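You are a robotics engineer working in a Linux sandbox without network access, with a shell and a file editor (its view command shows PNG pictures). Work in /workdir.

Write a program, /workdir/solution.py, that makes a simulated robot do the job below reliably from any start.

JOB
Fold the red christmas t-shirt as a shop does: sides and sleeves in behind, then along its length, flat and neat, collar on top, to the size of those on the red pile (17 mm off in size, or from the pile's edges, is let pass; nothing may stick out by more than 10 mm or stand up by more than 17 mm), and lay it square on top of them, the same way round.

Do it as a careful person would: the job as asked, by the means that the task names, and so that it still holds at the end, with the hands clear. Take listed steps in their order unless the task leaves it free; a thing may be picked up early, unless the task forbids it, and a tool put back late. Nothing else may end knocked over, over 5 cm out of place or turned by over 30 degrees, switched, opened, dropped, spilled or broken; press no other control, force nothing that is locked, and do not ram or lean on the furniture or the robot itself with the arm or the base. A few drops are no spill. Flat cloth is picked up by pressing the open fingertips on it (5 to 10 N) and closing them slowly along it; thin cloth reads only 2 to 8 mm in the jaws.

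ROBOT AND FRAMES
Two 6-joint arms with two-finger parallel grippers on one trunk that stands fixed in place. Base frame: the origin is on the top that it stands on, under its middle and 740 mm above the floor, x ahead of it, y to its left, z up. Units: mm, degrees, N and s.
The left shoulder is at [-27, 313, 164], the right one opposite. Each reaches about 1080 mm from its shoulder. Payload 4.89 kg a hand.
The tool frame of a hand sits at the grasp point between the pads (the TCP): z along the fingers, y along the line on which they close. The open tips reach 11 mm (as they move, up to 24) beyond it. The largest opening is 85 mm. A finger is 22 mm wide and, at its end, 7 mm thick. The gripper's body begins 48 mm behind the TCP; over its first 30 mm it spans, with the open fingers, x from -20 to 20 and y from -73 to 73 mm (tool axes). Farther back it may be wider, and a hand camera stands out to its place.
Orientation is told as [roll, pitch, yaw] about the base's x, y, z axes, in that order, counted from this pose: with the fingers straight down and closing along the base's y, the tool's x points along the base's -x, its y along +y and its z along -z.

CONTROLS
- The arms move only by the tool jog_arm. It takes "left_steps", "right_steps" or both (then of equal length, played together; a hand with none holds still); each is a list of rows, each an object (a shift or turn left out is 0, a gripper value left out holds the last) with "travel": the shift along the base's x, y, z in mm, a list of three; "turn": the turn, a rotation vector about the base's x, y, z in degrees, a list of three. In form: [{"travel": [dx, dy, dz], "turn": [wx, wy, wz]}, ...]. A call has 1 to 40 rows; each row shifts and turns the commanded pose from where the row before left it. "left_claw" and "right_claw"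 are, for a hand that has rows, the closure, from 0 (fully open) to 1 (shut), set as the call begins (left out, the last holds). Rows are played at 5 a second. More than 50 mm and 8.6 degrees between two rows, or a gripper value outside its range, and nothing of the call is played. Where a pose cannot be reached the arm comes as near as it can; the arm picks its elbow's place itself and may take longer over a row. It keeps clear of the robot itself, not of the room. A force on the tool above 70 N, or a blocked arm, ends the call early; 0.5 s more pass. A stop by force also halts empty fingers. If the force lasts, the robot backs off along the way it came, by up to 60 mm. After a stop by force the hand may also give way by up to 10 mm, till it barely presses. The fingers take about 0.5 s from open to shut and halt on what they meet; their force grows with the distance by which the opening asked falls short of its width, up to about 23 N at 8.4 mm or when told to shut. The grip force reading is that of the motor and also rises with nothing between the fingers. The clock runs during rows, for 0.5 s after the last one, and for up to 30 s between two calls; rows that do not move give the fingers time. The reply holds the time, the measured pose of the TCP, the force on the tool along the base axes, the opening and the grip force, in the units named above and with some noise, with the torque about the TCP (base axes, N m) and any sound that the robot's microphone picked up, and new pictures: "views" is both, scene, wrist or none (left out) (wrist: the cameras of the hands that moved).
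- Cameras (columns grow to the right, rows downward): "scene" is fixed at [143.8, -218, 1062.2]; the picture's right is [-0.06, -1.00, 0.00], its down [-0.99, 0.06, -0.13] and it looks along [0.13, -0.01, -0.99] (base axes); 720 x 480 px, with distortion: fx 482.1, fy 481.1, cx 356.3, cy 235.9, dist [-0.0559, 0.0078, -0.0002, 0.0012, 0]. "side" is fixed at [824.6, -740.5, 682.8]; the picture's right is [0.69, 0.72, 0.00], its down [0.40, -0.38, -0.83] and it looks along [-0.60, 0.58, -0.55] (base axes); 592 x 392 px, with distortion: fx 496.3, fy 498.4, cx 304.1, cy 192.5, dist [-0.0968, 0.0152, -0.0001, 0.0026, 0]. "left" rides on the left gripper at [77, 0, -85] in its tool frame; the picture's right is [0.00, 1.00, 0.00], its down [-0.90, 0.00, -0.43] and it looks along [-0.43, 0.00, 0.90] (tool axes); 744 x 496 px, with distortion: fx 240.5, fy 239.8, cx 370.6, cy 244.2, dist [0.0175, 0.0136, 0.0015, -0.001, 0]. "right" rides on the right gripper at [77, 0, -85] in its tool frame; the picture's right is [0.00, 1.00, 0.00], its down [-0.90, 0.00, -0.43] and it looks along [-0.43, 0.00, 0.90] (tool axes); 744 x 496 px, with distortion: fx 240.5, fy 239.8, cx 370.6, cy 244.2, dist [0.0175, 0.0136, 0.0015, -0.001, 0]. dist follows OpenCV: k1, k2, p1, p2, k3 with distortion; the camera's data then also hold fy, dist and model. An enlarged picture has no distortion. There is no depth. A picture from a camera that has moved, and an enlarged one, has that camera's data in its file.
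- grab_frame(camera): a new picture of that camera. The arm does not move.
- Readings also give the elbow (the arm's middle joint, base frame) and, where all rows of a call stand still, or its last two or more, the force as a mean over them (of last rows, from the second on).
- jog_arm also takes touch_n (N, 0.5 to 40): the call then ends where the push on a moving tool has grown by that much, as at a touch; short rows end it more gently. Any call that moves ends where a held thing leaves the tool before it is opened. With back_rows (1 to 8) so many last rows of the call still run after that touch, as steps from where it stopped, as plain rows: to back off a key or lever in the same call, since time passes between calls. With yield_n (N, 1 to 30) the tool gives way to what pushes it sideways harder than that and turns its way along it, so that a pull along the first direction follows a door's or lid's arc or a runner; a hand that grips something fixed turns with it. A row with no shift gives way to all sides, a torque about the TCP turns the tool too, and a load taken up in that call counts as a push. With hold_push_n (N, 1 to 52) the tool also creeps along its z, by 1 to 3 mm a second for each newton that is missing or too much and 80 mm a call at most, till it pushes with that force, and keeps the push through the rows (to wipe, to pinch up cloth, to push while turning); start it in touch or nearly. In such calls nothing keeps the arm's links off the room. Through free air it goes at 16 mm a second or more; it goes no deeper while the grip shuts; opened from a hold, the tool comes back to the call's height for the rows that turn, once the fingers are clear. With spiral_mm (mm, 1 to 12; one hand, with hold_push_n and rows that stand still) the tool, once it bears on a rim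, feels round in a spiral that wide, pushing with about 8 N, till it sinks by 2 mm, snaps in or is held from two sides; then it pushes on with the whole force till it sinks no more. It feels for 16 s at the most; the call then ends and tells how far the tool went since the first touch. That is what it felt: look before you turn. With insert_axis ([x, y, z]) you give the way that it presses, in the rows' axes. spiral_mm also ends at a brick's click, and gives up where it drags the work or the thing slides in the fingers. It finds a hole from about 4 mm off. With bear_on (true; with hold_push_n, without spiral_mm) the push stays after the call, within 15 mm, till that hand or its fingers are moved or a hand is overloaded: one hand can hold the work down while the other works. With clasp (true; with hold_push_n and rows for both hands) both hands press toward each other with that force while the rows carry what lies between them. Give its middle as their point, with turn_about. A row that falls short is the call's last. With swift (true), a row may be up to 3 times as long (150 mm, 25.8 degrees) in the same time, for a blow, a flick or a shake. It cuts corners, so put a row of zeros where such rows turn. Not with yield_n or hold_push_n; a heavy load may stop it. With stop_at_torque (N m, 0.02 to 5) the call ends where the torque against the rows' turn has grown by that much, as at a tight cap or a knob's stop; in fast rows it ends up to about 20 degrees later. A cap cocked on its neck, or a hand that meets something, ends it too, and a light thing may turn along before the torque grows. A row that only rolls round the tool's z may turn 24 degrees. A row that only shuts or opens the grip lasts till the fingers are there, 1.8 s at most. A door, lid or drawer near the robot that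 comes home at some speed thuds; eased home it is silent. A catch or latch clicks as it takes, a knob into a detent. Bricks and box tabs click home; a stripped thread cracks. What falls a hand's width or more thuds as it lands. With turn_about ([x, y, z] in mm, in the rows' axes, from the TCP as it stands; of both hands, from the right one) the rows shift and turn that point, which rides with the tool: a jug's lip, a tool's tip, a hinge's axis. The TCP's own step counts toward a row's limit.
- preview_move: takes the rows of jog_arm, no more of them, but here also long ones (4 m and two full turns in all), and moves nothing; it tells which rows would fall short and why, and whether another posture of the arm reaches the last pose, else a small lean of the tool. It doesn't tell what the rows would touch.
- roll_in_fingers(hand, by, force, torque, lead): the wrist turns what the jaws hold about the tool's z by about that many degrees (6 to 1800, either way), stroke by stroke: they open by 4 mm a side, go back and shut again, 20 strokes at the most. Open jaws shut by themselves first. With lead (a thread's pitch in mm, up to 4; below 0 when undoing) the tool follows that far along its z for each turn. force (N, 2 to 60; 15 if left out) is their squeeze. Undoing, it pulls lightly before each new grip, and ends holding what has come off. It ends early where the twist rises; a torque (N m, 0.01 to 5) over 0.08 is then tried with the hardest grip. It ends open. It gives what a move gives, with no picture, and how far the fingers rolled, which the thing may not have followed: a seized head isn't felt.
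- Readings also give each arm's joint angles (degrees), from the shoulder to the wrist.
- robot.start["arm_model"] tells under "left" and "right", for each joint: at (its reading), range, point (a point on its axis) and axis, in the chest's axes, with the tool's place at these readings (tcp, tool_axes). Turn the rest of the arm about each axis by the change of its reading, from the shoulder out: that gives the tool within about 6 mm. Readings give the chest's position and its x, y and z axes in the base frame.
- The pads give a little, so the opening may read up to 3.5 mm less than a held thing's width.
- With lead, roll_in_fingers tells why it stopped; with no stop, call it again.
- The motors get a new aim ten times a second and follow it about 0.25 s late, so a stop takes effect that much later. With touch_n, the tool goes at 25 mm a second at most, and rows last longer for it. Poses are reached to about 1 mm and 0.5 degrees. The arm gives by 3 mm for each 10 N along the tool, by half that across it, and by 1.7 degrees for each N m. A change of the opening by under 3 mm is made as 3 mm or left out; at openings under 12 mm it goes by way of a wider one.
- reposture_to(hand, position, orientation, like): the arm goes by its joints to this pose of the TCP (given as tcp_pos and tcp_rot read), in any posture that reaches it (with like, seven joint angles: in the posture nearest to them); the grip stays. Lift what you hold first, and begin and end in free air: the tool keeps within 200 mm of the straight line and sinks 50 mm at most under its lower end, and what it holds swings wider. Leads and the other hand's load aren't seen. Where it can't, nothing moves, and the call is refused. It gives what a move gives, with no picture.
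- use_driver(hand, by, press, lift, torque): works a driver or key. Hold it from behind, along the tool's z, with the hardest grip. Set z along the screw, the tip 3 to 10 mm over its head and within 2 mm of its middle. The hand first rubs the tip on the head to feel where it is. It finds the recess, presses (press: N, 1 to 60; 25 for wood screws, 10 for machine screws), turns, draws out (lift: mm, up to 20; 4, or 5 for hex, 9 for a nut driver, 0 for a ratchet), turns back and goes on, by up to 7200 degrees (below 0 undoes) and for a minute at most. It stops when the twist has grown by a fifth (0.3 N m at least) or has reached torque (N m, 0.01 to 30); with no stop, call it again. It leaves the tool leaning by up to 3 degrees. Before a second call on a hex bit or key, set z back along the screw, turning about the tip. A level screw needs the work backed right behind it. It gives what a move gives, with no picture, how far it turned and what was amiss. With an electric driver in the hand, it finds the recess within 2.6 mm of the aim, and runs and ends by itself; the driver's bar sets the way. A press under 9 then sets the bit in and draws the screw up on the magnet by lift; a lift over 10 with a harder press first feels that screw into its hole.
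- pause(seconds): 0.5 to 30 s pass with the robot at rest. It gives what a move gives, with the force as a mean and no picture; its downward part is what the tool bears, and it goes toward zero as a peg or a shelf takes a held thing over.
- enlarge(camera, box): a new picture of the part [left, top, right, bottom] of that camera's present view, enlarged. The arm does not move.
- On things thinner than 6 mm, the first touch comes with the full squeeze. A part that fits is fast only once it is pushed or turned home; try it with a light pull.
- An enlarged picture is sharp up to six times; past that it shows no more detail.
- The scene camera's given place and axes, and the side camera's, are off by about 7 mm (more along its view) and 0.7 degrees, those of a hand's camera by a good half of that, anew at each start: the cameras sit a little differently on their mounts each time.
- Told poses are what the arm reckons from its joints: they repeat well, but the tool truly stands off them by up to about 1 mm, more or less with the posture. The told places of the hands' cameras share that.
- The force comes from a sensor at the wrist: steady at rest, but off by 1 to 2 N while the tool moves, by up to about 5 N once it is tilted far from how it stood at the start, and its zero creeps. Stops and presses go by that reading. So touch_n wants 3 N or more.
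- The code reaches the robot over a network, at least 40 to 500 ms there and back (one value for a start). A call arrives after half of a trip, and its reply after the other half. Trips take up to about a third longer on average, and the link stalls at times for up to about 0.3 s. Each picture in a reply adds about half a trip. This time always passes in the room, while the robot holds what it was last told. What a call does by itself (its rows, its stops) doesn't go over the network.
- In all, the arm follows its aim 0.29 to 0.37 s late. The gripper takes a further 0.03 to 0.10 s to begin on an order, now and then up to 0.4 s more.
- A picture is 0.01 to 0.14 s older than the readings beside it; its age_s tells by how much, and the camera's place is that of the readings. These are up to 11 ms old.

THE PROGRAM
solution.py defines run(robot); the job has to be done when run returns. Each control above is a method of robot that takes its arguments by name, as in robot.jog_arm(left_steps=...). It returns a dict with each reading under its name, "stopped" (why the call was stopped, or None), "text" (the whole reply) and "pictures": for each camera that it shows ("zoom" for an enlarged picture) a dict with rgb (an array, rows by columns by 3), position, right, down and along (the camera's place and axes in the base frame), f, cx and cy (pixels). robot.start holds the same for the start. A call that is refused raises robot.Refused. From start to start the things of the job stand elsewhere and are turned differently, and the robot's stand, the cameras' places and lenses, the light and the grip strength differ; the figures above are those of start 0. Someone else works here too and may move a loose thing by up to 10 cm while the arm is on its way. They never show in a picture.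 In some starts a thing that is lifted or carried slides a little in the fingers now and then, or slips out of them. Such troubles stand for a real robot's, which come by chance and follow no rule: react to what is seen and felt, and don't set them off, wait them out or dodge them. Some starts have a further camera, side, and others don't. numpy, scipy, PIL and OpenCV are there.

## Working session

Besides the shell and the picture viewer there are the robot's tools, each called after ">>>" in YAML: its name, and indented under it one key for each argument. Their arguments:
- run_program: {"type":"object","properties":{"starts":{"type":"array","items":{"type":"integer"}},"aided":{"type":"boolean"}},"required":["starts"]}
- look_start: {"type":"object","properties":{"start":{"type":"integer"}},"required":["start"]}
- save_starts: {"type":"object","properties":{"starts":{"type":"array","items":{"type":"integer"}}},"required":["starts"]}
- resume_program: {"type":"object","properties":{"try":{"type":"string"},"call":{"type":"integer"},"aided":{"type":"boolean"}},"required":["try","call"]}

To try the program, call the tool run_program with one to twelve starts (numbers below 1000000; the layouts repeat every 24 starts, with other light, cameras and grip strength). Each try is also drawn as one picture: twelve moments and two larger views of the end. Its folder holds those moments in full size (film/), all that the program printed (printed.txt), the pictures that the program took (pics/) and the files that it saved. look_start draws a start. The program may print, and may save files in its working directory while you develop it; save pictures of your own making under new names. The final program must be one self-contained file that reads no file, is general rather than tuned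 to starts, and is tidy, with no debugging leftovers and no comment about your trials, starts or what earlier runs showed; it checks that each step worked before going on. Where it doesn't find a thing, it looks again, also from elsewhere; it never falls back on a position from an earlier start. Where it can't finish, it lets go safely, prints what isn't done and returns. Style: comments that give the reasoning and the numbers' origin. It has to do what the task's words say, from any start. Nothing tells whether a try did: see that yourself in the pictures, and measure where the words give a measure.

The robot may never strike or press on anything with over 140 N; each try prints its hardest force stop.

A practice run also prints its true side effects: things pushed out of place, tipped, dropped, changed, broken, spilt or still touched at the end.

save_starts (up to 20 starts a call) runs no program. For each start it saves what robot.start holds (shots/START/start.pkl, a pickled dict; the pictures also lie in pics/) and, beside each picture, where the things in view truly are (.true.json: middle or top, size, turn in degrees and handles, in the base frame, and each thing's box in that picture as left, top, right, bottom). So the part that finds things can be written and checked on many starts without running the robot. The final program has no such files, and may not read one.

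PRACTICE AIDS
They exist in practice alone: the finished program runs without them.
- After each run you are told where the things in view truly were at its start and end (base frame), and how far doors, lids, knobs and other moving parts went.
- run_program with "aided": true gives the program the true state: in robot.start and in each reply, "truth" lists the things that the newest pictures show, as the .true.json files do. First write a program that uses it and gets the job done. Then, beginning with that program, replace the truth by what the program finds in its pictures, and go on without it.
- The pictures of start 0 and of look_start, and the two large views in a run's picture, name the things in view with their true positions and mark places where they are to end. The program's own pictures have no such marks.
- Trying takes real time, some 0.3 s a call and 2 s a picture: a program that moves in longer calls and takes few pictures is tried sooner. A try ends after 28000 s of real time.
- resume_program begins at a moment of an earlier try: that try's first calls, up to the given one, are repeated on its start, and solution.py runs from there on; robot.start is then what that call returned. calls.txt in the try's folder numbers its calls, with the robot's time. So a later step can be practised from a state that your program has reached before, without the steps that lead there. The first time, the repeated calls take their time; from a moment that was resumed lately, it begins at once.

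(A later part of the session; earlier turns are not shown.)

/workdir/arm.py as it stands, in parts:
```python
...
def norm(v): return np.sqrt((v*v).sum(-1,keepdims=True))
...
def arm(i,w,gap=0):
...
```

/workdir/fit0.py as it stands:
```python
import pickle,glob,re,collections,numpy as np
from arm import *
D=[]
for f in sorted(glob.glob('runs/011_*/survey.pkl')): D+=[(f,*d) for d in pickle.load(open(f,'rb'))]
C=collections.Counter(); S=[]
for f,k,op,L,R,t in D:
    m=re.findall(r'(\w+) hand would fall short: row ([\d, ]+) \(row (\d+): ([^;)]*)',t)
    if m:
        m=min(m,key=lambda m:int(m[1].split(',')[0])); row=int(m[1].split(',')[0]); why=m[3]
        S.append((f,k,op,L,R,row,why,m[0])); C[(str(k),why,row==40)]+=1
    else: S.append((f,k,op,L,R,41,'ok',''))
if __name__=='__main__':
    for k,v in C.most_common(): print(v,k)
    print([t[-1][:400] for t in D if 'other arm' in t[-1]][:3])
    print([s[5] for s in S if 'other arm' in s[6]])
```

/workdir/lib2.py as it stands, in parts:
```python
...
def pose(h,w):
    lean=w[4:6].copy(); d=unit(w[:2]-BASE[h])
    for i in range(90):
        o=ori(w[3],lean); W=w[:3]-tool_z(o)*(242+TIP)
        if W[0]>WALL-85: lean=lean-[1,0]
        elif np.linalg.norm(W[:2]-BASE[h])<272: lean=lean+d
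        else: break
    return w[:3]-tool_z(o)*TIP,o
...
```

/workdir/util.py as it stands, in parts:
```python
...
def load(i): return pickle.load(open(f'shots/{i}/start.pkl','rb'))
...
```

```bash
cd /workdir && cat > fit1.py <<'E'
from fit0 import *
from scipy.optimize import least_squares
P0=dict(rb=75,rs=62,ls=150,ru=55,re=60,rf=48,rw1=48,lw1=-10,rw2=48,lw2=20,rw3=48,lw3=20,rg=42,lg=95,rl=22,yl=30,yo=20,zl=60,rt=13,rc=30,xc=77,zc=85,
        rp=40,bx=35,bz=70,br=28,px0=-30,px1=-200,rq=20,lf=7)
K=list(P0)
def balls(i,w,gap,p):
    a=arm(i,w); X,Y,Z,n,e=[a[k] for k in 'XYZne']; T=a['tcp']; g=gap/85
    L=[('sh',a['S']+60*n,a['S']+p['ls']*n,p['rs'],3),('up',a['S']+138*n,a['E']+138*n,p['ru'],10),('el',a['E']+150*n,a['E']+7*n,p['re'],4),
       ('fo',a['E']+p['lf']*n,a['W1']+p['lf']*n,p['rf'],11),('w1',a['W1']+p['lw1']*n,a['W2'],p['rw1'],5),('w2',a['W2']-p['lw2']*e,a['W3'],p['rw2'],4),
       ('w3',a['W3']-p['lw3']*Z,T-150*Z,p['rw3'],4),('gr',T-140*Z,T-p['lg']*Z,p['rg'],3),
       ('li',T-p['zl']*Z-(p['yl']+p['yo']*g)*Y,T-p['zl']*Z+(p['yl']+p['yo']*g)*Y,p['rl'],5),
       ('fa',T-35*Z+(gap/2+8)*Y,T+(12-12*g)*Z+(gap/2+4)*Y,p['rt'],3),('fb',T-35*Z-(gap/2+8)*Y,T+(12-12*g)*Z-(gap/2+4)*Y,p['rt'],3),
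       ('ca',T+p['xc']*X-p['zc']*Z,T+40*X-115*Z,p['rc'],2)]
    C=np.concatenate([np.stack([u+(v-u)*t for t in np.linspace(0,1,k)],-2) for _,u,v,r,k in L],-2)
    return C,np.concatenate([[r]*k for _,u,v,r,k in L]),sum([[nm]*k for nm,u,v,r,k in L],[])
def fixed(p):
    L=[('bl',(60,420,20),(60,420,175),p['rb'],5),('br',(60,-420,20),(60,-420,175),p['rb'],5),('po',(0,0,10),(0,0,50),p['rp'],2),('bk',(-80,0,p['bz']),(p['bx'],0,p['bz']),p['br'],6),('pl',(p['px0'],0,80),(p['px1'],0,700),p['rq'],25)]
    return np.concatenate([np.linspace(u,v,k) for _,u,v,r,k in L]),np.concatenate([[r]*k for _,u,v,r,k in L]),sum([[nm]*k for nm,u,v,r,k in L],[])
def dist(A,ra,B,rb): return np.sqrt(np.maximum((A*A).sum(-1)[...,None]+(B*B).sum(-1)[...,None,:]-2*A@np.swapaxes(B,-1,-2),0))-ra[:,None]-rb
def clear(L,R,gap,p,names=False):
    A,r,nm=balls(0,L,gap,p); B,_,_=balls(1,R,gap,p); F,rf,nf=fixed(p); nm=np.array(nm); out=[];who=[]
    hand=np.isin(nm,['w2','w3','gr','li','fa','fb','ca']); near=np.isin(nm,['sh','up']); mov=~near
    g=np.isin(nm,['gr','li','fa','fb','ca']); fo=nm=='fo'
    for tag,(a,ra,na),(b,rb,nb) in [('x',(A,r,nm),(B,r,nm))]+[(t,(Q[:,m],r[m],nm[m]),o) for Q in (A,B) for t,m,o in (('s',hand,(Q[:,near],r[near],nm[near])),('f',mov,(F,rf,np.array(nf))),('g',g,(Q[:,fo],r[fo],nm[fo])))]:
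        d=dist(a,ra,b,rb).reshape(len(L),-1); k=d.argmin(1); out.append(d[np.arange(len(L)),k])
        if names: who.append([tag+':'+na[j//len(rb)]+'-'+nb[j%len(rb)] for j in k])
    out=np.array(out)
    return (out.min(0),np.array(who)[out.argmin(0),np.arange(len(L))]) if names else out.min(0)
B=[s for s in S if 'meet' in s[6]]; O=[s for s in S if s[6]=='ok']
Lb=np.array([(s[3][s[5]]+s[3][s[5]-1])/2 for s in B]); Rb=np.array([(s[4][s[5]]+s[4][s[5]-1])/2 for s in B]); gb=np.array([s[2] for s in B],float)[:,None]
Lo=np.array([s[3][40] for s in O]); Ro=np.array([s[4][40] for s in O]); go=np.array([s[2] for s in O],float)[:,None]
x0=np.array([P0[k] for k in K],float)
def res(x):
    p=dict(zip(K,x)); return np.r_[clear(Lb,Rb,gb,p),np.minimum(clear(Lo,Ro,go,p),0),(x-x0)*.15]
def rep(p):
    c,w=clear(Lb,Rb,gb,p,True); print('all',np.percentile(c,[1,5,25,50,75,95,99]).round())
    for k,v in collections.Counter(w).most_common(24): print(k,v,np.percentile(c[w==k],[5,50,95]).round())
    c,w=clear(Lo,Ro,go,p,True); print('ok',np.percentile(c,[1,5,25]).round())
if __name__=='__main__':
    r=least_squares(res,x0,loss='soft_l1',f_scale=4,diff_step=.01,max_nfev=15); p=dict(zip(K,r.x.round())); print({k:int(v) for k,v in p.items()}); rep(p); pickle.dump(p,open('fit.pkl','wb'))
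E
time python3 fit1.py
```

```text
{'rb': 101, 'rs': 91, 'ls': 144, 'ru': 60, 're': 23, 'rf': 43, 'rw1': 30, 'lw1': -9, 'rw2': 39, 'lw2': 21, 'rw3': 33, 'lw3': 54, 'rg': 15, 'lg': 123, 'rl': 4, 'yl': 52, 'yo': 15, 'zl': 63, 'rt': 6, 'rc': 5, 'xc': 84, 'zc': 97, 'rp': 53, 'bx': 9, 'bz': 95, 'br': 28, 'px0': -4, 'px1': -173, 'rq': 34, 'lf': 14}
all [-14.  -8.  -3.   0.   4.  11.  20.]
s:ca-sh 175 [-9. -0.  6.]
s:li-sh 112 [-8.  0. 11.]
x:w2-w2 96 [-3.  4. 10.]
f:w2-pl 62 [-8. -3.  6.]
f:fo-bl 53 [-4. -0.  4.]
f:fo-br 49 [-4. -0.  4.]
f:ca-pl 40 [-5.  3.  9.]
x:w3-w3 38 [-4.  2. 10.]
f:li-pl 27 [-5.  1. 13.]
f:fa-po 25 [-9.  1.  7.]
f:fb-po 24 [-9.  0.  8.]
s:fa-sh 18 [-11.  -1.   8.]
x:w3-w2 17 [-5.  5. 11.]
x:w2-w3 16 [-6.  5. 11.]
x:ca-sh 15 [-12.  -0.  10.]
f:w3-pl 13 [-6.  1. 18.]
x:sh-ca 13 [-11.  -4.   9.]
x:w3-sh 12 [-4.  2. 19.]
s:fb-sh 11 [-10.   0.   9.]
x:sh-w3 11 [-12.   7.  20.]
x:li-sh 10 [-15.  -4.  26.]
x:up-w3 10 [-8.  1. 14.]
x:sh-li 9 [-9. -3.  4.]
f:li-bk 9 [-2.  0.  3.]
ok [-62. -49.   3.]
real	0m41.364s
user	0m40.359s
sys	0m2.161s
```

```bash
cd /workdir && cat > fit2.py <<'E'
from fit1 import *
p=pickle.load(open('fit.pkl','rb'))
c,w=clear(Lo,Ro,go,p,True)
print(collections.Counter((w[i],O[i][1]) for i in np.where(c<-8)[0]).most_common(12))
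for i in np.where(c<-40)[0][:6]: print(O[i][0],O[i][2],Lo[i].round(),Ro[i].round(),w[i],c[i].round())
c,w=clear(Lb,Rb,gb,P0,True)
for k,v in collections.Counter(zip(w,[s[6][19:] for s in B])).most_common(30): print(k,v,np.percentile(c[w==k[0]],[5,50,95]).round())
E
python3 fit2.py
```

```text
[((np.str_('x:w2-w2'), np.str_('two')), 42), ((np.str_('x:w3-w2'), np.str_('two')), 6), ((np.str_('x:w3-w3'), np.str_('two')), 6), ((np.str_('x:w2-w3'), np.str_('two')), 6), ((np.str_('x:w3-ca'), np.str_('two')), 4), ((np.str_('x:w2-li'), np.str_('two')), 3), ((np.str_('x:w1-gr'), np.str_('two')), 1), ((np.str_('f:fo-br'), np.str_('two')), 1), ((np.str_('x:fb-w3'), np.str_('two')), 1), ((np.str_('x:w3-fo'), np.str_('two')), 1), ((np.str_('x:w3-up'), np.str_('two')), 1), ((np.str_('s:fa-sh'), np.str_('two')), 1)]
runs/011_start0/survey.pkl 85 [419.  75.  18.  95.   1. -18.] [293.  85.  18. 144.  13.   6.] x:w2-w2 -56.0
runs/011_start0/survey.pkl 85 [135.  85. 416.   9.  -5. -23.] [171.  41. 416. 138. -15.  -9.] x:w2-w2 -63.0
runs/011_start0/survey.pkl 85 [ 300. -186.   45.   68.    8.   13.] [ 315. -224.    0.  170.    1.   13.] x:w3-w2 -43.0
runs/011_start0/survey.pkl 85 [412. 116.   0.  64.  13.  -9.] [365.  86.   0. -34.  10.   2.] x:w2-w2 -54.0
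runs/011_start0/survey.pkl 85 [410. -42.   0.  74. -10.  18.] [347. -40.   0.  32.  10.   9.] x:w3-w3 -40.0
runs/011_start0/survey.pkl 85 [  56. -224.    0.   99.   18.   10.] [ 210. -206.    0.   92.    4.   15.] x:w2-w2 -43.0
(np.str_('s:ca-sh'), "the robot's body") 213 [-6.  3. 16.]
(np.str_('s:li-sh'), "the robot's body") 66 [15. 28. 36.]
(np.str_('x:w3-w3'), 'the other arm') 57 [-22. -15.  -8.]
(np.str_('f:ca-pl'), "the robot's body") 39 [-14.  19.  31.]
(np.str_('f:fa-bk'), "the robot's body") 38 [-20.  -4.  15.]
(np.str_('x:w2-w3'), 'the other arm') 38 [-22. -17.  -0.]
(np.str_('f:fb-bk'), "the robot's body") 36 [-23.  -4.  17.]
(np.str_('f:fo-bl'), "the robot's body") 30 [16. 20. 24.]
(np.str_('f:fo-br'), "the robot's body") 27 [17. 20. 24.]
(np.str_('x:w3-w2'), 'the other arm') 26 [-21. -16.  -4.]
(np.str_('s:w2-up'), "the robot's body") 25 [13. 17. 21.]
(np.str_('f:li-bk'), "the robot's body") 25 [-19.  -2.  21.]
(np.str_('f:w2-pl'), "the robot's body") 22 [23. 27. 34.]
(np.str_('f:ca-bk'), "the robot's body") 21 [-22.   2.  18.]
(np.str_('x:ca-sh'), 'the other arm') 16 [-11.   1.  14.]
(np.str_('x:up-w3'), 'the other arm') 15 [-12.  -2.  20.]
(np.str_('x:w2-w2'), 'the other arm') 13 [-22. -17.  -7.]
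(np.str_('x:sh-ca'), 'the other arm') 12 [-8.  1. 12.]
(np.str_('s:fa-sh'), "the robot's body") 11 [14. 25. 31.]
(np.str_('x:gr-ca'), 'the other arm') 10 [-50. -40.   9.]
(np.str_('f:ca-br'), "the robot's body") 10 [-6. 13. 34.]
(np.str_('s:fb-sh'), "the robot's body") 8 [10. 22. 32.]
(np.str_('f:el-pl'), "the robot's body") 8 [-37.  -6.  14.]
(np.str_('x:ca-ca'), 'the other arm') 8 [-38. -26.   3.]
(np.str_('f:fa-po'), "the robot's body") 8 [-6.  6. 13.]
(np.str_('x:ca-gr'), 'the other arm') 8 [-46. -27. -18.]
(np.str_('x:li-sh'), 'the other arm') 8 [ 9. 14. 25.]
(np.str_('f:ca-bl'), "the robot's body") 7 [ 4. 12. 28.]
(np.str_('x:w3-w1'), 'the other arm') 7 [-21. -14. -10.]
(np.str_('f:w3-pl'), "the robot's body") 7 [ 5. 22. 33.]
```

```bash
cd /workdir && python3 - <<'E'
s=open('fit1.py').read()
s=s.replace("B=[s for s in S","""S2=[]
for s in S:
    s=list(s)
    if s[1]=='two':
        if s[7]: s[4 if s[7]=='left' else 3]=np.tile(s[4 if s[7]=='left' else 3][0],(41,1))
        else:
            t=list(s); t[3]=np.tile(s[3][0],(41,1)); S2.append(t); s[4]=np.tile(s[4][0],(41,1))
    S2.append(s)
S=S2
B=[s for s in S""").replace("(x-x0)*.15","(x-x0)*.5").replace("rw1=48","rw1=42").replace("rw2=48","rw2=42").replace("rw3=48","rw3=42").replace("rc=30","rc=15").replace("rs=62","rs=80").replace("rb=75","rb=92").replace("rl=22","rl=15").replace("yl=30","yl=40").replace("rq=20","rq=35")
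open('fit1.py','w').write(s)
E
python3 fit1.py
```

```text
{'rb': 95, 'rs': 96, 'ls': 141, 'ru': 61, 're': 47, 'rf': 76, 'rw1': 40, 'lw1': -10, 'rw2': -2, 'lw2': 55, 'rw3': -7, 'lw3': 16, 'rg': 30, 'lg': 205, 'rl': -8, 'yl': 54, 'yo': 5, 'zl': 52, 'rt': -4, 'rc': 5, 'xc': 75, 'zc': 96, 'rp': 62, 'bx': 27, 'bz': 73, 'br': 21, 'px0': 8, 'px1': -190, 'rq': 28, 'lf': 97}
all [-34.  -8.   0.   3.   6.   7.   7.]
g:gr-fo 462 [2. 5. 7.]
s:ca-sh 162 [-9. -0.  5.]
s:li-sh 49 [-6.  1.  6.]
f:fo-bl 45 [-1.  2.  4.]
f:fo-br 44 [-2.  1.  5.]
f:fo-pl 34 [-27.  -0.   4.]
f:fa-po 22 [-9.  1.  6.]
f:fb-po 18 [-9.  1.  4.]
f:ca-pl 12 [-2.  2.  4.]
x:sh-gr 12 [-26.  -5.   6.]
x:sh-ca 10 [-9. -1.  1.]
s:fa-sh 9 [-8.  2.  5.]
x:ca-sh 9 [-12.  -0.   2.]
f:li-po 7 [-4. -1.  3.]
s:fb-sh 6 [-6.  1.  5.]
x:gr-sh 6 [-5. -1.  2.]
x:fo-gr 6 [-76. -46.   0.]
x:li-sh 5 [-2.  3.  6.]
x:ca-fo 4 [-61. -29. -11.]
x:gr-fa 3 [-6. -5. -3.]
x:gr-gr 3 [-27.  -4.  -2.]
f:li-pl 3 [-1. -0.  3.]
x:fo-li 2 [-13. -10.  -6.]
x:gr-fo 2 [-0. -0.  0.]
ok [-26.  -0.   4.]
```

```bash
cd /workdir && python3 - <<'E'
s=open('fit1.py').read()
s=s.replace(",('g',g,(Q[:,fo],r[fo],nm[fo])))",")").replace("(x-x0)*.5","(x-x0)*1.0").replace("r=least_squares(res,x0,","r=least_squares(res,x0,bounds=(x0-np.where(np.isin(K,['px0','px1','bx','bz']),60,14),x0+np.where(np.isin(K,['px0','px1','bx','bz']),60,14)),")
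open('fit1.py','w').write(s)
E
python3 fit1.py
```

```text
{'rb': 95, 'rs': 84, 'ls': 147, 'ru': 69, 're': 46, 'rf': 48, 'rw1': 28, 'lw1': -10, 'rw2': 38, 'lw2': 34, 'rw3': 28, 'lw3': 15, 'rg': 34, 'lg': 109, 'rl': 10, 'yl': 54, 'yo': 22, 'zl': 71, 'rt': 5, 'rc': 12, 'xc': 84, 'zc': 96, 'rp': 52, 'bx': 93, 'bz': 101, 'br': 14, 'px0': -7, 'px1': -155, 'rq': 28, 'lf': 5}
all [-31. -15.  -4.   0.   7.  93. 165.]
s:ca-sh 177 [-10.  -1.   7.]
s:li-sh 130 [-12.   1.  11.]
f:w2-pl 52 [-5. -0.  5.]
f:fo-bl 45 [-3.  0.  5.]
f:li-bk 41 [-16.   3. 120.]
f:fo-br 40 [-4.  0.  4.]
f:li-pl 32 [-10.  -2.  16.]
f:ca-pl 32 [-6.  1.  8.]
s:w2-up 23 [ -3. 151. 185.]
f:fa-bk 20 [-11.  -2.  56.]
x:ca-sh 20 [-15.   5.  54.]
x:li-w2 19 [-26.  37. 101.]
x:w2-li 17 [-35.  18. 167.]
x:sh-ca 17 [-14.  -5.  27.]
f:fa-po 16 [-7.  1.  8.]
x:li-sh 16 [-20.  -3.  55.]
f:fb-bk 16 [-10.  -3.  85.]
x:sh-li 15 [-13.  -1.  51.]
x:ca-w2 14 [-12.  17. 133.]
x:gr-sh 14 [-2.  9. 36.]
x:sh-gr 13 [-22.   7.  52.]
s:fa-sh 12 [-5.  5. 14.]
f:fb-po 12 [-10.   1.   7.]
f:ca-bk 12 [ -7.  89. 125.]
ok [-34. -10.  26.]
```

```bash
cd /workdir && sed -i 's/^S=S2$/pass/' fit1.py && cat > fit2.py <<'E'
from fit1 import *
p=dict(rb=100,rs=90,ls=142,ru=70,re=55,rf=48,rw1=44,lw1=-10,rw2=44,lw2=20,rw3=44,lw3=15,rg=38,lg=95,rl=15,yl=42,yo=18,zl=63,rt=11,rc=15,xc=80,zc=92,rp=55,bx=25,bz=78,br=28,px0=-8,px1=-175,rq=38,lf=7)
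rep(p)
c,w=clear(Lb,Rb,gb,p,True)
for i in np.where(c>8)[0][:25]: print(B[i][0][-18:-11],B[i][2],B[i][7],(Lb if B[i][7]=='left' else Rb)[i].round(),w[i],c[i].round())
E
python3 fit2.py
```

```text
all [-25. -17. -11.  -7.  -3.   4.   9.]
s:ca-sh 183 [-17.  -9.  -0.]
s:li-sh 106 [-13.  -2.   6.]
x:w3-w3 61 [-14.  -7.  -1.]
f:fo-bl 50 [-9. -5. -1.]
f:w2-pl 48 [-14.  -8.  -1.]
f:fo-br 48 [-9. -5. -1.]
f:ca-pl 44 [-17.  -6.   4.]
x:w2-w3 40 [-13.  -9.  -3.]
x:w3-w2 29 [-14.  -7.  -1.]
f:li-pl 25 [-9. -4.  5.]
f:w3-pl 23 [-17.  -6.   1.]
f:fb-po 22 [-16.  -7.  -1.]
f:fa-po 20 [-17.  -4.  -0.]
x:ca-sh 15 [-17.  -8.   3.]
s:fa-sh 14 [-16.  -4.   5.]
x:w2-w2 14 [-14.  -8.   1.]
x:gr-ca 12 [-35. -22.  -8.]
x:sh-ca 12 [-16.  -8.   1.]
x:up-w3 12 [-22. -14.   5.]
s:fb-sh 10 [-14.  -3.   6.]
f:fa-bk 10 [-19.  -6.  -3.]
x:w3-sh 9 [-12.  -7.   2.]
x:sh-li 8 [-10.  -6.  -3.]
f:li-bk 8 [-13.  -8.  -5.]
ok [-78. -65. -13.]
_start0 85 right [-17. -23. 308. 136.   4.  -1.] f:fa-pl 15.0
_start1 85 left [  61. -140.   48.  -82.   14.   -4.] x:gr-sh 8.0
_start1 85 left [  94. -137.  199.    6.   -8.  -15.] x:fb-sh 12.0
_start1 85 left [227. 283. 124. -73.   6.   5.] s:fb-sh 9.0
start24 30 left [ 101. -175.  235. -115.    3.  -28.] x:w3-fo 11.0
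start24 30 left [  -6. -133.   90.  -99.   13.   -3.] x:gr-sh 19.0
start25 30 right [426.  56. 207.  97. -11.   1.] x:w3-w3 14.0
start48 0 right [  6.  31. 332. -66. -11.  28.] f:li-pl 19.0
start48 0 right [-37.  53. 239.  84.   7.  26.] f:ca-pl 12.0
start48 0 right [122. 156. 124. 127.  -4.  15.] x:sh-gr 8.0
start49 0 right [125. 150.  44. 102.  -4.   4.] x:sh-w3 9.0
start49 0 right [ 192. -274.   35.  154.   11.   -6.] f:fo-br 10.0
start49 0 right [ 227. -291.  108.   78.  -15.    3.] s:li-sh 11.0
```

```bash
mkdir -p /workdir/src && cd /workdir/src && cat > a_head.py <<'E'
import numpy as np
import cv2
from scipy import ndimage, optimize
from scipy.spatial.transform import Rotation

HANDS = ("left", "right")
UP = np.array([0.0, 0.0, 1.0])


class Trouble(Exception):
    """A step did not work; the caller looks again and decides anew."""


def unit(v):
    v = np.asarray(v, float)
    return v / (np.linalg.norm(v, axis=-1, keepdims=True) + 1e-9)


def heading(degrees):
    return np.stack([np.cos(np.radians(degrees)), np.sin(np.radians(degrees))], -1)


def angle(v):
    return np.degrees(np.arctan2(v[..., 1], v[..., 0]))


def wrap(degrees):
    return (degrees + 180) % 360 - 180


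def across(v):
    """v turned a quarter turn anticlockwise."""
    return np.stack([-v[..., 1], v[..., 0]], -1)


def length(v):
    return np.linalg.norm(v, axis=-1)

E
cat > b_arm.py <<'E'

# ---------------------------------------------------------------------------
# The arms' shape. A hand's pose is six numbers: the place of the shut
# fingertips, the yaw, and the lean (degrees towards x and y) of the wrist.
# ---------------------------------------------------------------------------

TIP = 24.0                      # shut fingertips beyond the TCP (data sheet)
BASES = np.array([[60.0, 420.0, 0.0], [60.0, -420.0, 0.0]])
# Link lengths as robot.start["arm_model"] gives them.
SHOULDER_Z, UPPER_ARM, FOREARM, WRIST_OFFSET, WRIST_LINK, TOOL_LINK = 164, 425, 392.2, 133.3, 100, 242
MARGIN = 12.0                   # free room asked round every link


def tool_axes(pose):
    yaw, lean = np.radians(pose[..., 3]), np.radians(pose[..., 4:6])
    tilt = length(lean)[..., None] + 1e-9
    k = np.concatenate([across(lean), 0 * tilt], -1) / tilt

    def tilted(x, y):
        v = np.stack([x, y, 0 * x], -1)
        along = (k * v).sum(-1, keepdims=True)
        return v * np.cos(tilt) + np.cross(k, v) * np.sin(tilt) + k * along * (1 - np.cos(tilt))

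    x, y = tilted(-np.cos(yaw), -np.sin(yaw)), tilted(-np.sin(yaw), np.cos(yaw))
    return x, y, np.cross(x, y)


def tcp_frame(pose):
    """The TCP's place, and its turn counted from the fingers-down pose."""
    x, y, z = tool_axes(pose)
    return pose[..., :3] - TIP * z, Rotation.from_matrix(np.stack([-x, y, -z], -1))


# Each link is a row of balls: (name, radius, count). The radii are those at
# which preview_move begins to report that the arm would meet the robot.
LINKS = [("shoulder", 90, 2), ("upper", 70, 8), ("elbow", 55, 3), ("forearm", 48, 9),
         ("wrist1", 44, 4), ("wrist2", 44, 3), ("wrist3", 44, 3), ("body", 38, 2),
         ("knuckles", 15, 5), ("finger", 11, 3), ("finger", 11, 3), ("camera", 15, 2)]
BALL_LINK = np.array([name for name, _, n in LINKS for _ in range(n)])
BALL_RADIUS = np.array([float(r) for _, r, n in LINKS for _ in range(n)])
# The robot's fixed parts: both bases, and the foot, bracket and pole between them.
STAND = [((60, 420, 20), (60, 420, 175), 100, 3), ((60, -420, 20), (60, -420, 175), 100, 3),
         ((0, 0, 10), (0, 0, 50), 55, 2), ((-80, 0, 78), (25, 0, 78), 28, 4),
         ((-8, 0, 80), (-200, 0, 790), 38, 18)]
STAND_BALLS = np.concatenate([np.linspace(a, b, n) for a, b, _, n in STAND])
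STAND_RADIUS = np.array([float(r) for _, _, r, n in STAND for _ in range(n)])


def arm_shape(hand, pose, gap):
    """The arm's balls, and how far (about mm) its joints are from their ends."""
    x, y, z = tool_axes(pose)
    side = (-1, 1)[hand]
    tcp = pose[..., :3] - TIP * z
    wrist3 = tcp - TOOL_LINK * z
    out = (wrist3 - BASES[hand])[..., :2]
    swing = angle(out) - side * np.degrees(np.arcsin(np.minimum(WRIST_OFFSET / length(out), 1)))
    ahead = np.concatenate([heading(swing), 0 * swing[..., None]], -1)
    inward = side * np.cross(UP, ahead)
    link = unit(side * np.cross(z, inward))
    wrist2 = wrist3 - WRIST_LINK * link
    shoulder = BASES[hand] + SHOULDER_Z * UP + 0 * tcp
    far, high = ((wrist2 - shoulder) * ahead).sum(-1), (wrist2 - shoulder)[..., 2]
    reach = np.hypot(far, high)
    rise = np.arctan2(high, far) + np.arccos(np.clip(
        (UPPER_ARM ** 2 + reach ** 2 - FOREARM ** 2) / (2 * UPPER_ARM * reach), -1, 1))
    elbow = shoulder + UPPER_ARM * (np.cos(rise)[..., None] * ahead + np.sin(rise)[..., None] * UP)
    wrist1 = wrist2 - WRIST_OFFSET * inward
    roll = np.degrees(np.arctan2(-(y * link).sum(-1), -(x * link).sum(-1)))
    roll = pose[..., 3] - swing + wrap(roll - pose[..., 3] + swing)
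    knuckle, finger, end = (42 + 18 * gap / 85) * y, (gap / 2 + 6) * y, (12 - 12 * gap / 85) * z
    ends = [(shoulder + 70 * inward, shoulder + 142 * inward),
            (shoulder + 138 * inward, elbow + 138 * inward),
            (elbow + 150 * inward, elbow + 7 * inward), (elbow + 7 * inward, wrist1 + 7 * inward),
            (wrist1 - 10 * inward, wrist2), (wrist2 - 20 * link, wrist3 - 30 * link),
            (wrist3 - 15 * z, tcp - 165 * z), (tcp - 130 * z, tcp - 95 * z),
            (tcp - 63 * z - knuckle, tcp - 63 * z + knuckle),
            (tcp - 35 * z + finger, tcp + end + finger), (tcp - 35 * z - finger, tcp + end - finger),
            (tcp + 80 * x - 92 * z, tcp + 50 * x - 110 * z)]
    balls = np.concatenate([np.linspace(a, b, n, axis=-2) for (a, b), (_, _, n) in zip(ends, LINKS)], -2)
    # A nearly straight elbow is slow, and the last joint ends at 175 degrees.
    slack = np.stack([810 - reach, reach - 130, 2 * (172 - np.abs(roll)), 2 * (165 - np.abs(swing))], -1)
    return balls, slack


def least_distances():
    """For each ball of the arms, how near each ball of the robot may come."""
    n = len(BALL_RADIUS)
    least = np.tile(BALL_RADIUS, 2)[:, None] + np.r_[BALL_RADIUS, BALL_RADIUS, STAND_RADIUS]
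    root = np.isin(BALL_LINK, ("shoulder", "upper"))
    hand = ~root & ~np.isin(BALL_LINK, ("elbow", "forearm", "wrist1"))
    tested = np.zeros(least.shape, bool)
    tested[:n, n:2 * n] = True
    for k in (0, n):
        tested[k:k + n, k:k + n] = np.outer(hand, root)
        tested[k:k + n, 2 * n:] = ~root[:, None]
    least[:n, n:2 * n] += 10        # two arms that move together lag unequally
    return np.where(tested, least, -1e3)


LEAST = least_distances()
IS_FINGER = np.tile(BALL_LINK == "finger", 2)


def crowding(poses, gaps, walls):
    """For pairs of poses [n, 2, 6]: a penalty for links that come nearer than
    MARGIN to anything, its slope by each pose, and each pair's least room."""
    nudged = poses[None] + 0.1 * np.r_[np.zeros((1, 6)), np.eye(6)][:, None, None]
    shapes = [arm_shape(h, nudged[:, :, h], gaps[h]) for h in (0, 1)]
    balls = np.concatenate([s[0][0] for s in shapes], 1)
    count, n = balls.shape[:2]
    others = np.concatenate([balls, np.broadcast_to(STAND_BALLS, (count,) + STAND_BALLS.shape)], 1)
    square = ((balls ** 2).sum(-1)[:, :, None] + (others ** 2).sum(-1)[:, None]
              - 2 * balls @ others.transpose(0, 2, 1))
    s, i, j = np.nonzero(square < np.maximum(LEAST + MARGIN, 0) ** 2 - 1e-3)
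    apart = balls[s, i] - others[s, j]
    depth = LEAST[i, j] + MARGIN - length(apart)
    push = np.zeros(others.shape)
    np.add.at(push, (s, i), -2 * depth[:, None] * unit(apart))
    np.add.at(push, (s, j), 2 * depth[:, None] * unit(apart))
    push, penalty, worst = push[:, :n], (depth ** 2).sum(), np.zeros(count)
    np.maximum.at(worst, s, depth)
    radius = np.tile(BALL_RADIUS, 2)
    for normal, offset in walls + [(-UP, 0.0)]:
        depth = np.maximum(balls @ normal + radius + MARGIN - offset, 0)
        if normal[2]:
            depth[:, IS_FINGER] = 0
        push += 2 * depth[..., None] * normal
        penalty, worst = penalty + (depth ** 2).sum(), np.maximum(worst, depth.max(1))
    slope = np.zeros(poses.shape)
    for h, (moved, slack) in enumerate(shapes):
        depth = np.maximum(MARGIN - slack[0], 0)
        penalty, worst = penalty + (depth ** 2).sum(), np.maximum(worst, depth.max(1))
        slope[:, h] = 10 * (np.einsum("ksbx,sbx->sk", moved[1:] - moved[0], push[:, h * n // 2:(h + 1) * n // 2])
                            - np.einsum("ksb,sb->sk", slack[1:] - slack[0], 2 * depth))
    return penalty, slope, MARGIN - worst


# How far a waypoint may give to make room, at the same cost each: mm in x, y,
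# z, then degrees of yaw, of lean across and of lean along the closing line.
PINCHING = (0, 0, 0, 5, 12, 4)
HOLDING = (0, 0, 0, 5, 15, 15)
ALOFT = (0, 0, 0, 12, 30, 30)
VIEWING = (25, 25, 15, 15, 5, 5)
PASSING = (100, 100, 30, 60, 30, 30)
IDLE = (150, 150, 80, 90, 30, 30)


def at(place, z, yaw, lean=(0, 0), give=HOLDING):
    """A waypoint: a pose, followed by how far it may give."""
    return np.r_[place[0], place[1], z, yaw, lean, give].astype(float)


def make_room(way, gaps, walls):
    """Bend waypoints [n, 2, 12] as little as needed for the whole way to be
    free. Gives the poses, the cost of the bending and the least room."""
    wish, count = way[..., :6], len(way)
    basis = np.einsum("nhk,kl->nhkl", way[..., 6:], np.eye(6))
    basis[..., 4, 4:] = way[..., 10:11] * heading(wish[..., 3])
    basis[..., 5, 4:] = way[..., 11:12] * heading(wish[..., 3] + 90)
    step = np.diff(wish, axis=0)
    travel = length(step[..., :3]) + 2 * length(step[..., 3:])
    along = np.concatenate([[0]] + [k + np.arange(1, m + 1) / m for k, m in
                                    enumerate(np.ceil(travel.max(1) / 70 + 0.1))])
    blend = np.maximum(1 - np.abs(along[:, None] - np.arange(count)), 0)
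    # A change of 10 degrees in 100 mm costs as much as one unit of give.
    stiff = np.r_[0, 0, 0, 0.3, 1, 1] / (travel[..., None] + 10)

    def bent(x):
        return np.einsum("nhk,nhkl->nhl", x.reshape(count, 2, 6), basis)

    def cost(x):
        bend = bent(x)
        penalty, slope, _ = crowding(np.einsum("sn,nhk->shk", blend, wish + bend), gaps, walls)
        slope = np.einsum("sn,shk->nhk", blend, slope) / 4
        change = np.diff(bend, axis=0)
        slope[1:] += 2 * stiff * change
        slope[:-1] -= 2 * stiff * change
        return (x @ x + penalty / 4 + (stiff * change ** 2).sum(),
                2 * x + np.einsum("nhl,nhkl->nhk", slope, basis).ravel())

    best = optimize.minimize(cost, np.zeros(count * 12), jac=True, method="L-BFGS-B",
                             options={"maxiter": 90, "ftol": 1e-4})
    poses = wish + bent(best.x)
    return poses, best.fun, crowding(np.einsum("sn,nhk->shk", blend, poses), gaps, walls)[2].min()

E
cd .. && cat > t1.py <<'E'
import time
exec(open('src/a_head.py').read()+open('src/b_arm.py').read())
walls=[(np.array([1.,0,0]),560.),(np.array([0,1.,0]),720.)]
np.set_printoptions(suppress=True,linewidth=150,precision=0)
def test(L,R,gaps=(0,0)):
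    way=np.stack([L,R],1); t=time.time(); p,c,r=make_room(way,gaps,walls); print('cost %.1f room %.1f t %.2f'%(c,r,time.time()-t)); print(p.reshape(-1,12))
for fl in (0,1):
  for fr in (0,1):
    test([at((210,400),410,-90+180*fl,give=ALOFT),at((190,200),250,-90+180*fl,give=ALOFT),at((160,-60),10,-90+180*fl)],[at((505,400),410,90-180*fr,give=ALOFT),at((490,200),250,90-180*fr,give=ALOFT),at((460,-60),10,90-180*fr)])
for (x,y,yw) in [(209,-223,-64),(145,-207,-95),(134,-227,-90),(251,-272,-74),(90,-170,-90),(267,-276,-99)]:
    c=heading(yw+90); F=np.array([x,y])-c*105; n=across(c)
    test([at(F+n*65+c*200,270,yw),at(F+n*65,50,yw)],[at(F-n*65+c*200,270,yw+180),at(F-n*65,50,yw+180)])
    test([at(F+n*65+c*200,270,yw+90),at(F+n*65,50,yw+90)],[at(F-n*65+c*200,270,yw+90),at(F-n*65,50,yw+90)])
E
python3 t1.py
```

```text
cost 3.3 room 11.9 t 0.08
[[210. 400. 410. -90.   0.   0. 505. 400. 410.  90. -17. -31.]
 [190. 200. 250. -90.   0.   0. 490. 200. 250.  90. -10. -18.]
 [160. -60.  10. -90.   0.   0. 460. -60.  10.  90.  -4.  -7.]]
cost 3.3 room 11.9 t 0.08
[[210. 400. 410. -90.   0.   0. 505. 400. 410. -90. -17. -31.]
 [190. 200. 250. -90.   0.   0. 490. 200. 250. -90. -10. -18.]
 [160. -60.  10. -90.   0.   0. 460. -60.  10. -90.  -4.  -7.]]
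cost 3.3 room 11.9 t 0.08
[[210. 400. 410.  90.   0.   0. 505. 400. 410.  90. -17. -31.]
 [190. 200. 250.  90.   0.   0. 490. 200. 250.  90. -10. -18.]
 [160. -60.  10.  90.   0.   0. 460. -60.  10.  90.  -4.  -7.]]
cost 3.3 room 11.9 t 0.08
[[210. 400. 410.  90.   0.   0. 505. 400. 410. -90. -17. -31.]
 [190. 200. 250.  90.   0.   0. 490. 200. 250. -90. -10. -18.]
 [160. -60.  10.  90.   0.   0. 460. -60.  10. -90.  -4.  -7.]]
cost 9.8 room 11.5 t 0.12
[[ 266. -123.  270.  -64.   -2.    9.  323. -240.  270.  116.    3.   14.]
 [  86. -211.   50.  -64.   -3.   22.  143. -327.   50.  115.    5.   32.]]
cost 33.1 room 10.8 t 0.14
[[ 266. -123.  270.   26.    2.   20.  323. -240.  270.   26.  -11.   17.]
 [  86. -211.   50.   24.    4.   49.  143. -327.   50.   16.  -26.   37.]]
cost 5.0 room 11.7 t 0.09
[[ 245. -151.  270.  -95.    3.    4.  234. -280.  270.   85.   -7.    9.]
 [  46. -133.   50.  -95.    5.    4.   35. -263.   50.   85.  -16.   22.]]
cost 3.2 room 11.7 t 0.05
[[ 245. -151.  270.   -5.    4.    8.  234. -280.  270.   -5.   -8.    8.]
 [  46. -133.   50.   -5.    4.   10.   35. -263.   50.   -4.  -11.   15.]]
cost 10.1 room 11.7 t 0.11
[[ 229. -162.  270.  -90.    5.    5.  229. -292.  270.   90.  -12.   15.]
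 [  29. -162.   50.  -90.   10.    7.   29. -292.   50.   90.  -21.   31.]]
cost 8.4 room 11.6 t 0.08
[[ 229. -162.  270.    0.    6.   10.  229. -292.  270.    0.  -11.   17.]
 [  29. -162.   50.    1.   10.   12.   29. -292.   50.    0.  -17.   26.]]
cost 13.5 room 11.6 t 0.14
[[ 324. -183.  270.  -74.    4.   11.  360. -308.  270.  106.    5.   15.]
 [ 132. -238.   50.  -75.    8.   29.  168. -363.   50.  106.   11.   33.]]
cost 20.6 room 11.6 t 0.18
[[ 324. -183.  270.   16.    8.   14.  360. -308.  270.   16.   10.   14.]
 [ 132. -238.   50.   15.   20.   31.  168. -363.   50.   16.   24.   35.]]
cost 3.1 room 11.8 t 0.04
[[ 185. -105.  270.  -90.    8.   -1.  185. -235.  270.   90.   -5.    6.]
 [ -15. -105.   50.  -91.   16.   -7.  -15. -235.   50.   90.   -8.    9.]]
cost 1.6 room 11.9 t 0.11
[[ 185. -105.  270.    0.    7.    3.  185. -235.  270.    0.   -2.   -0.]
 [ -15. -105.   50.    0.   15.    3.  -15. -235.   50.    0.   -3.    3.]]
cost 5.0 room 11.7 t 0.10
[[ 371. -227.  270.  -99.   -2.    6.  351. -355.  270.   81.    5.    8.]
 [ 173. -195.   50.  -99.   -4.   14.  153. -324.   50.   81.   13.   20.]]
cost 9.8 room 11.7 t 0.09
[[ 371. -227.  270.   -9.   -3.    9.  351. -355.  270.   -9.   13.    8.]
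 [ 173. -195.   50.   -9.   -5.   13.  153. -324.   50.  -10.   27.   25.]]
```

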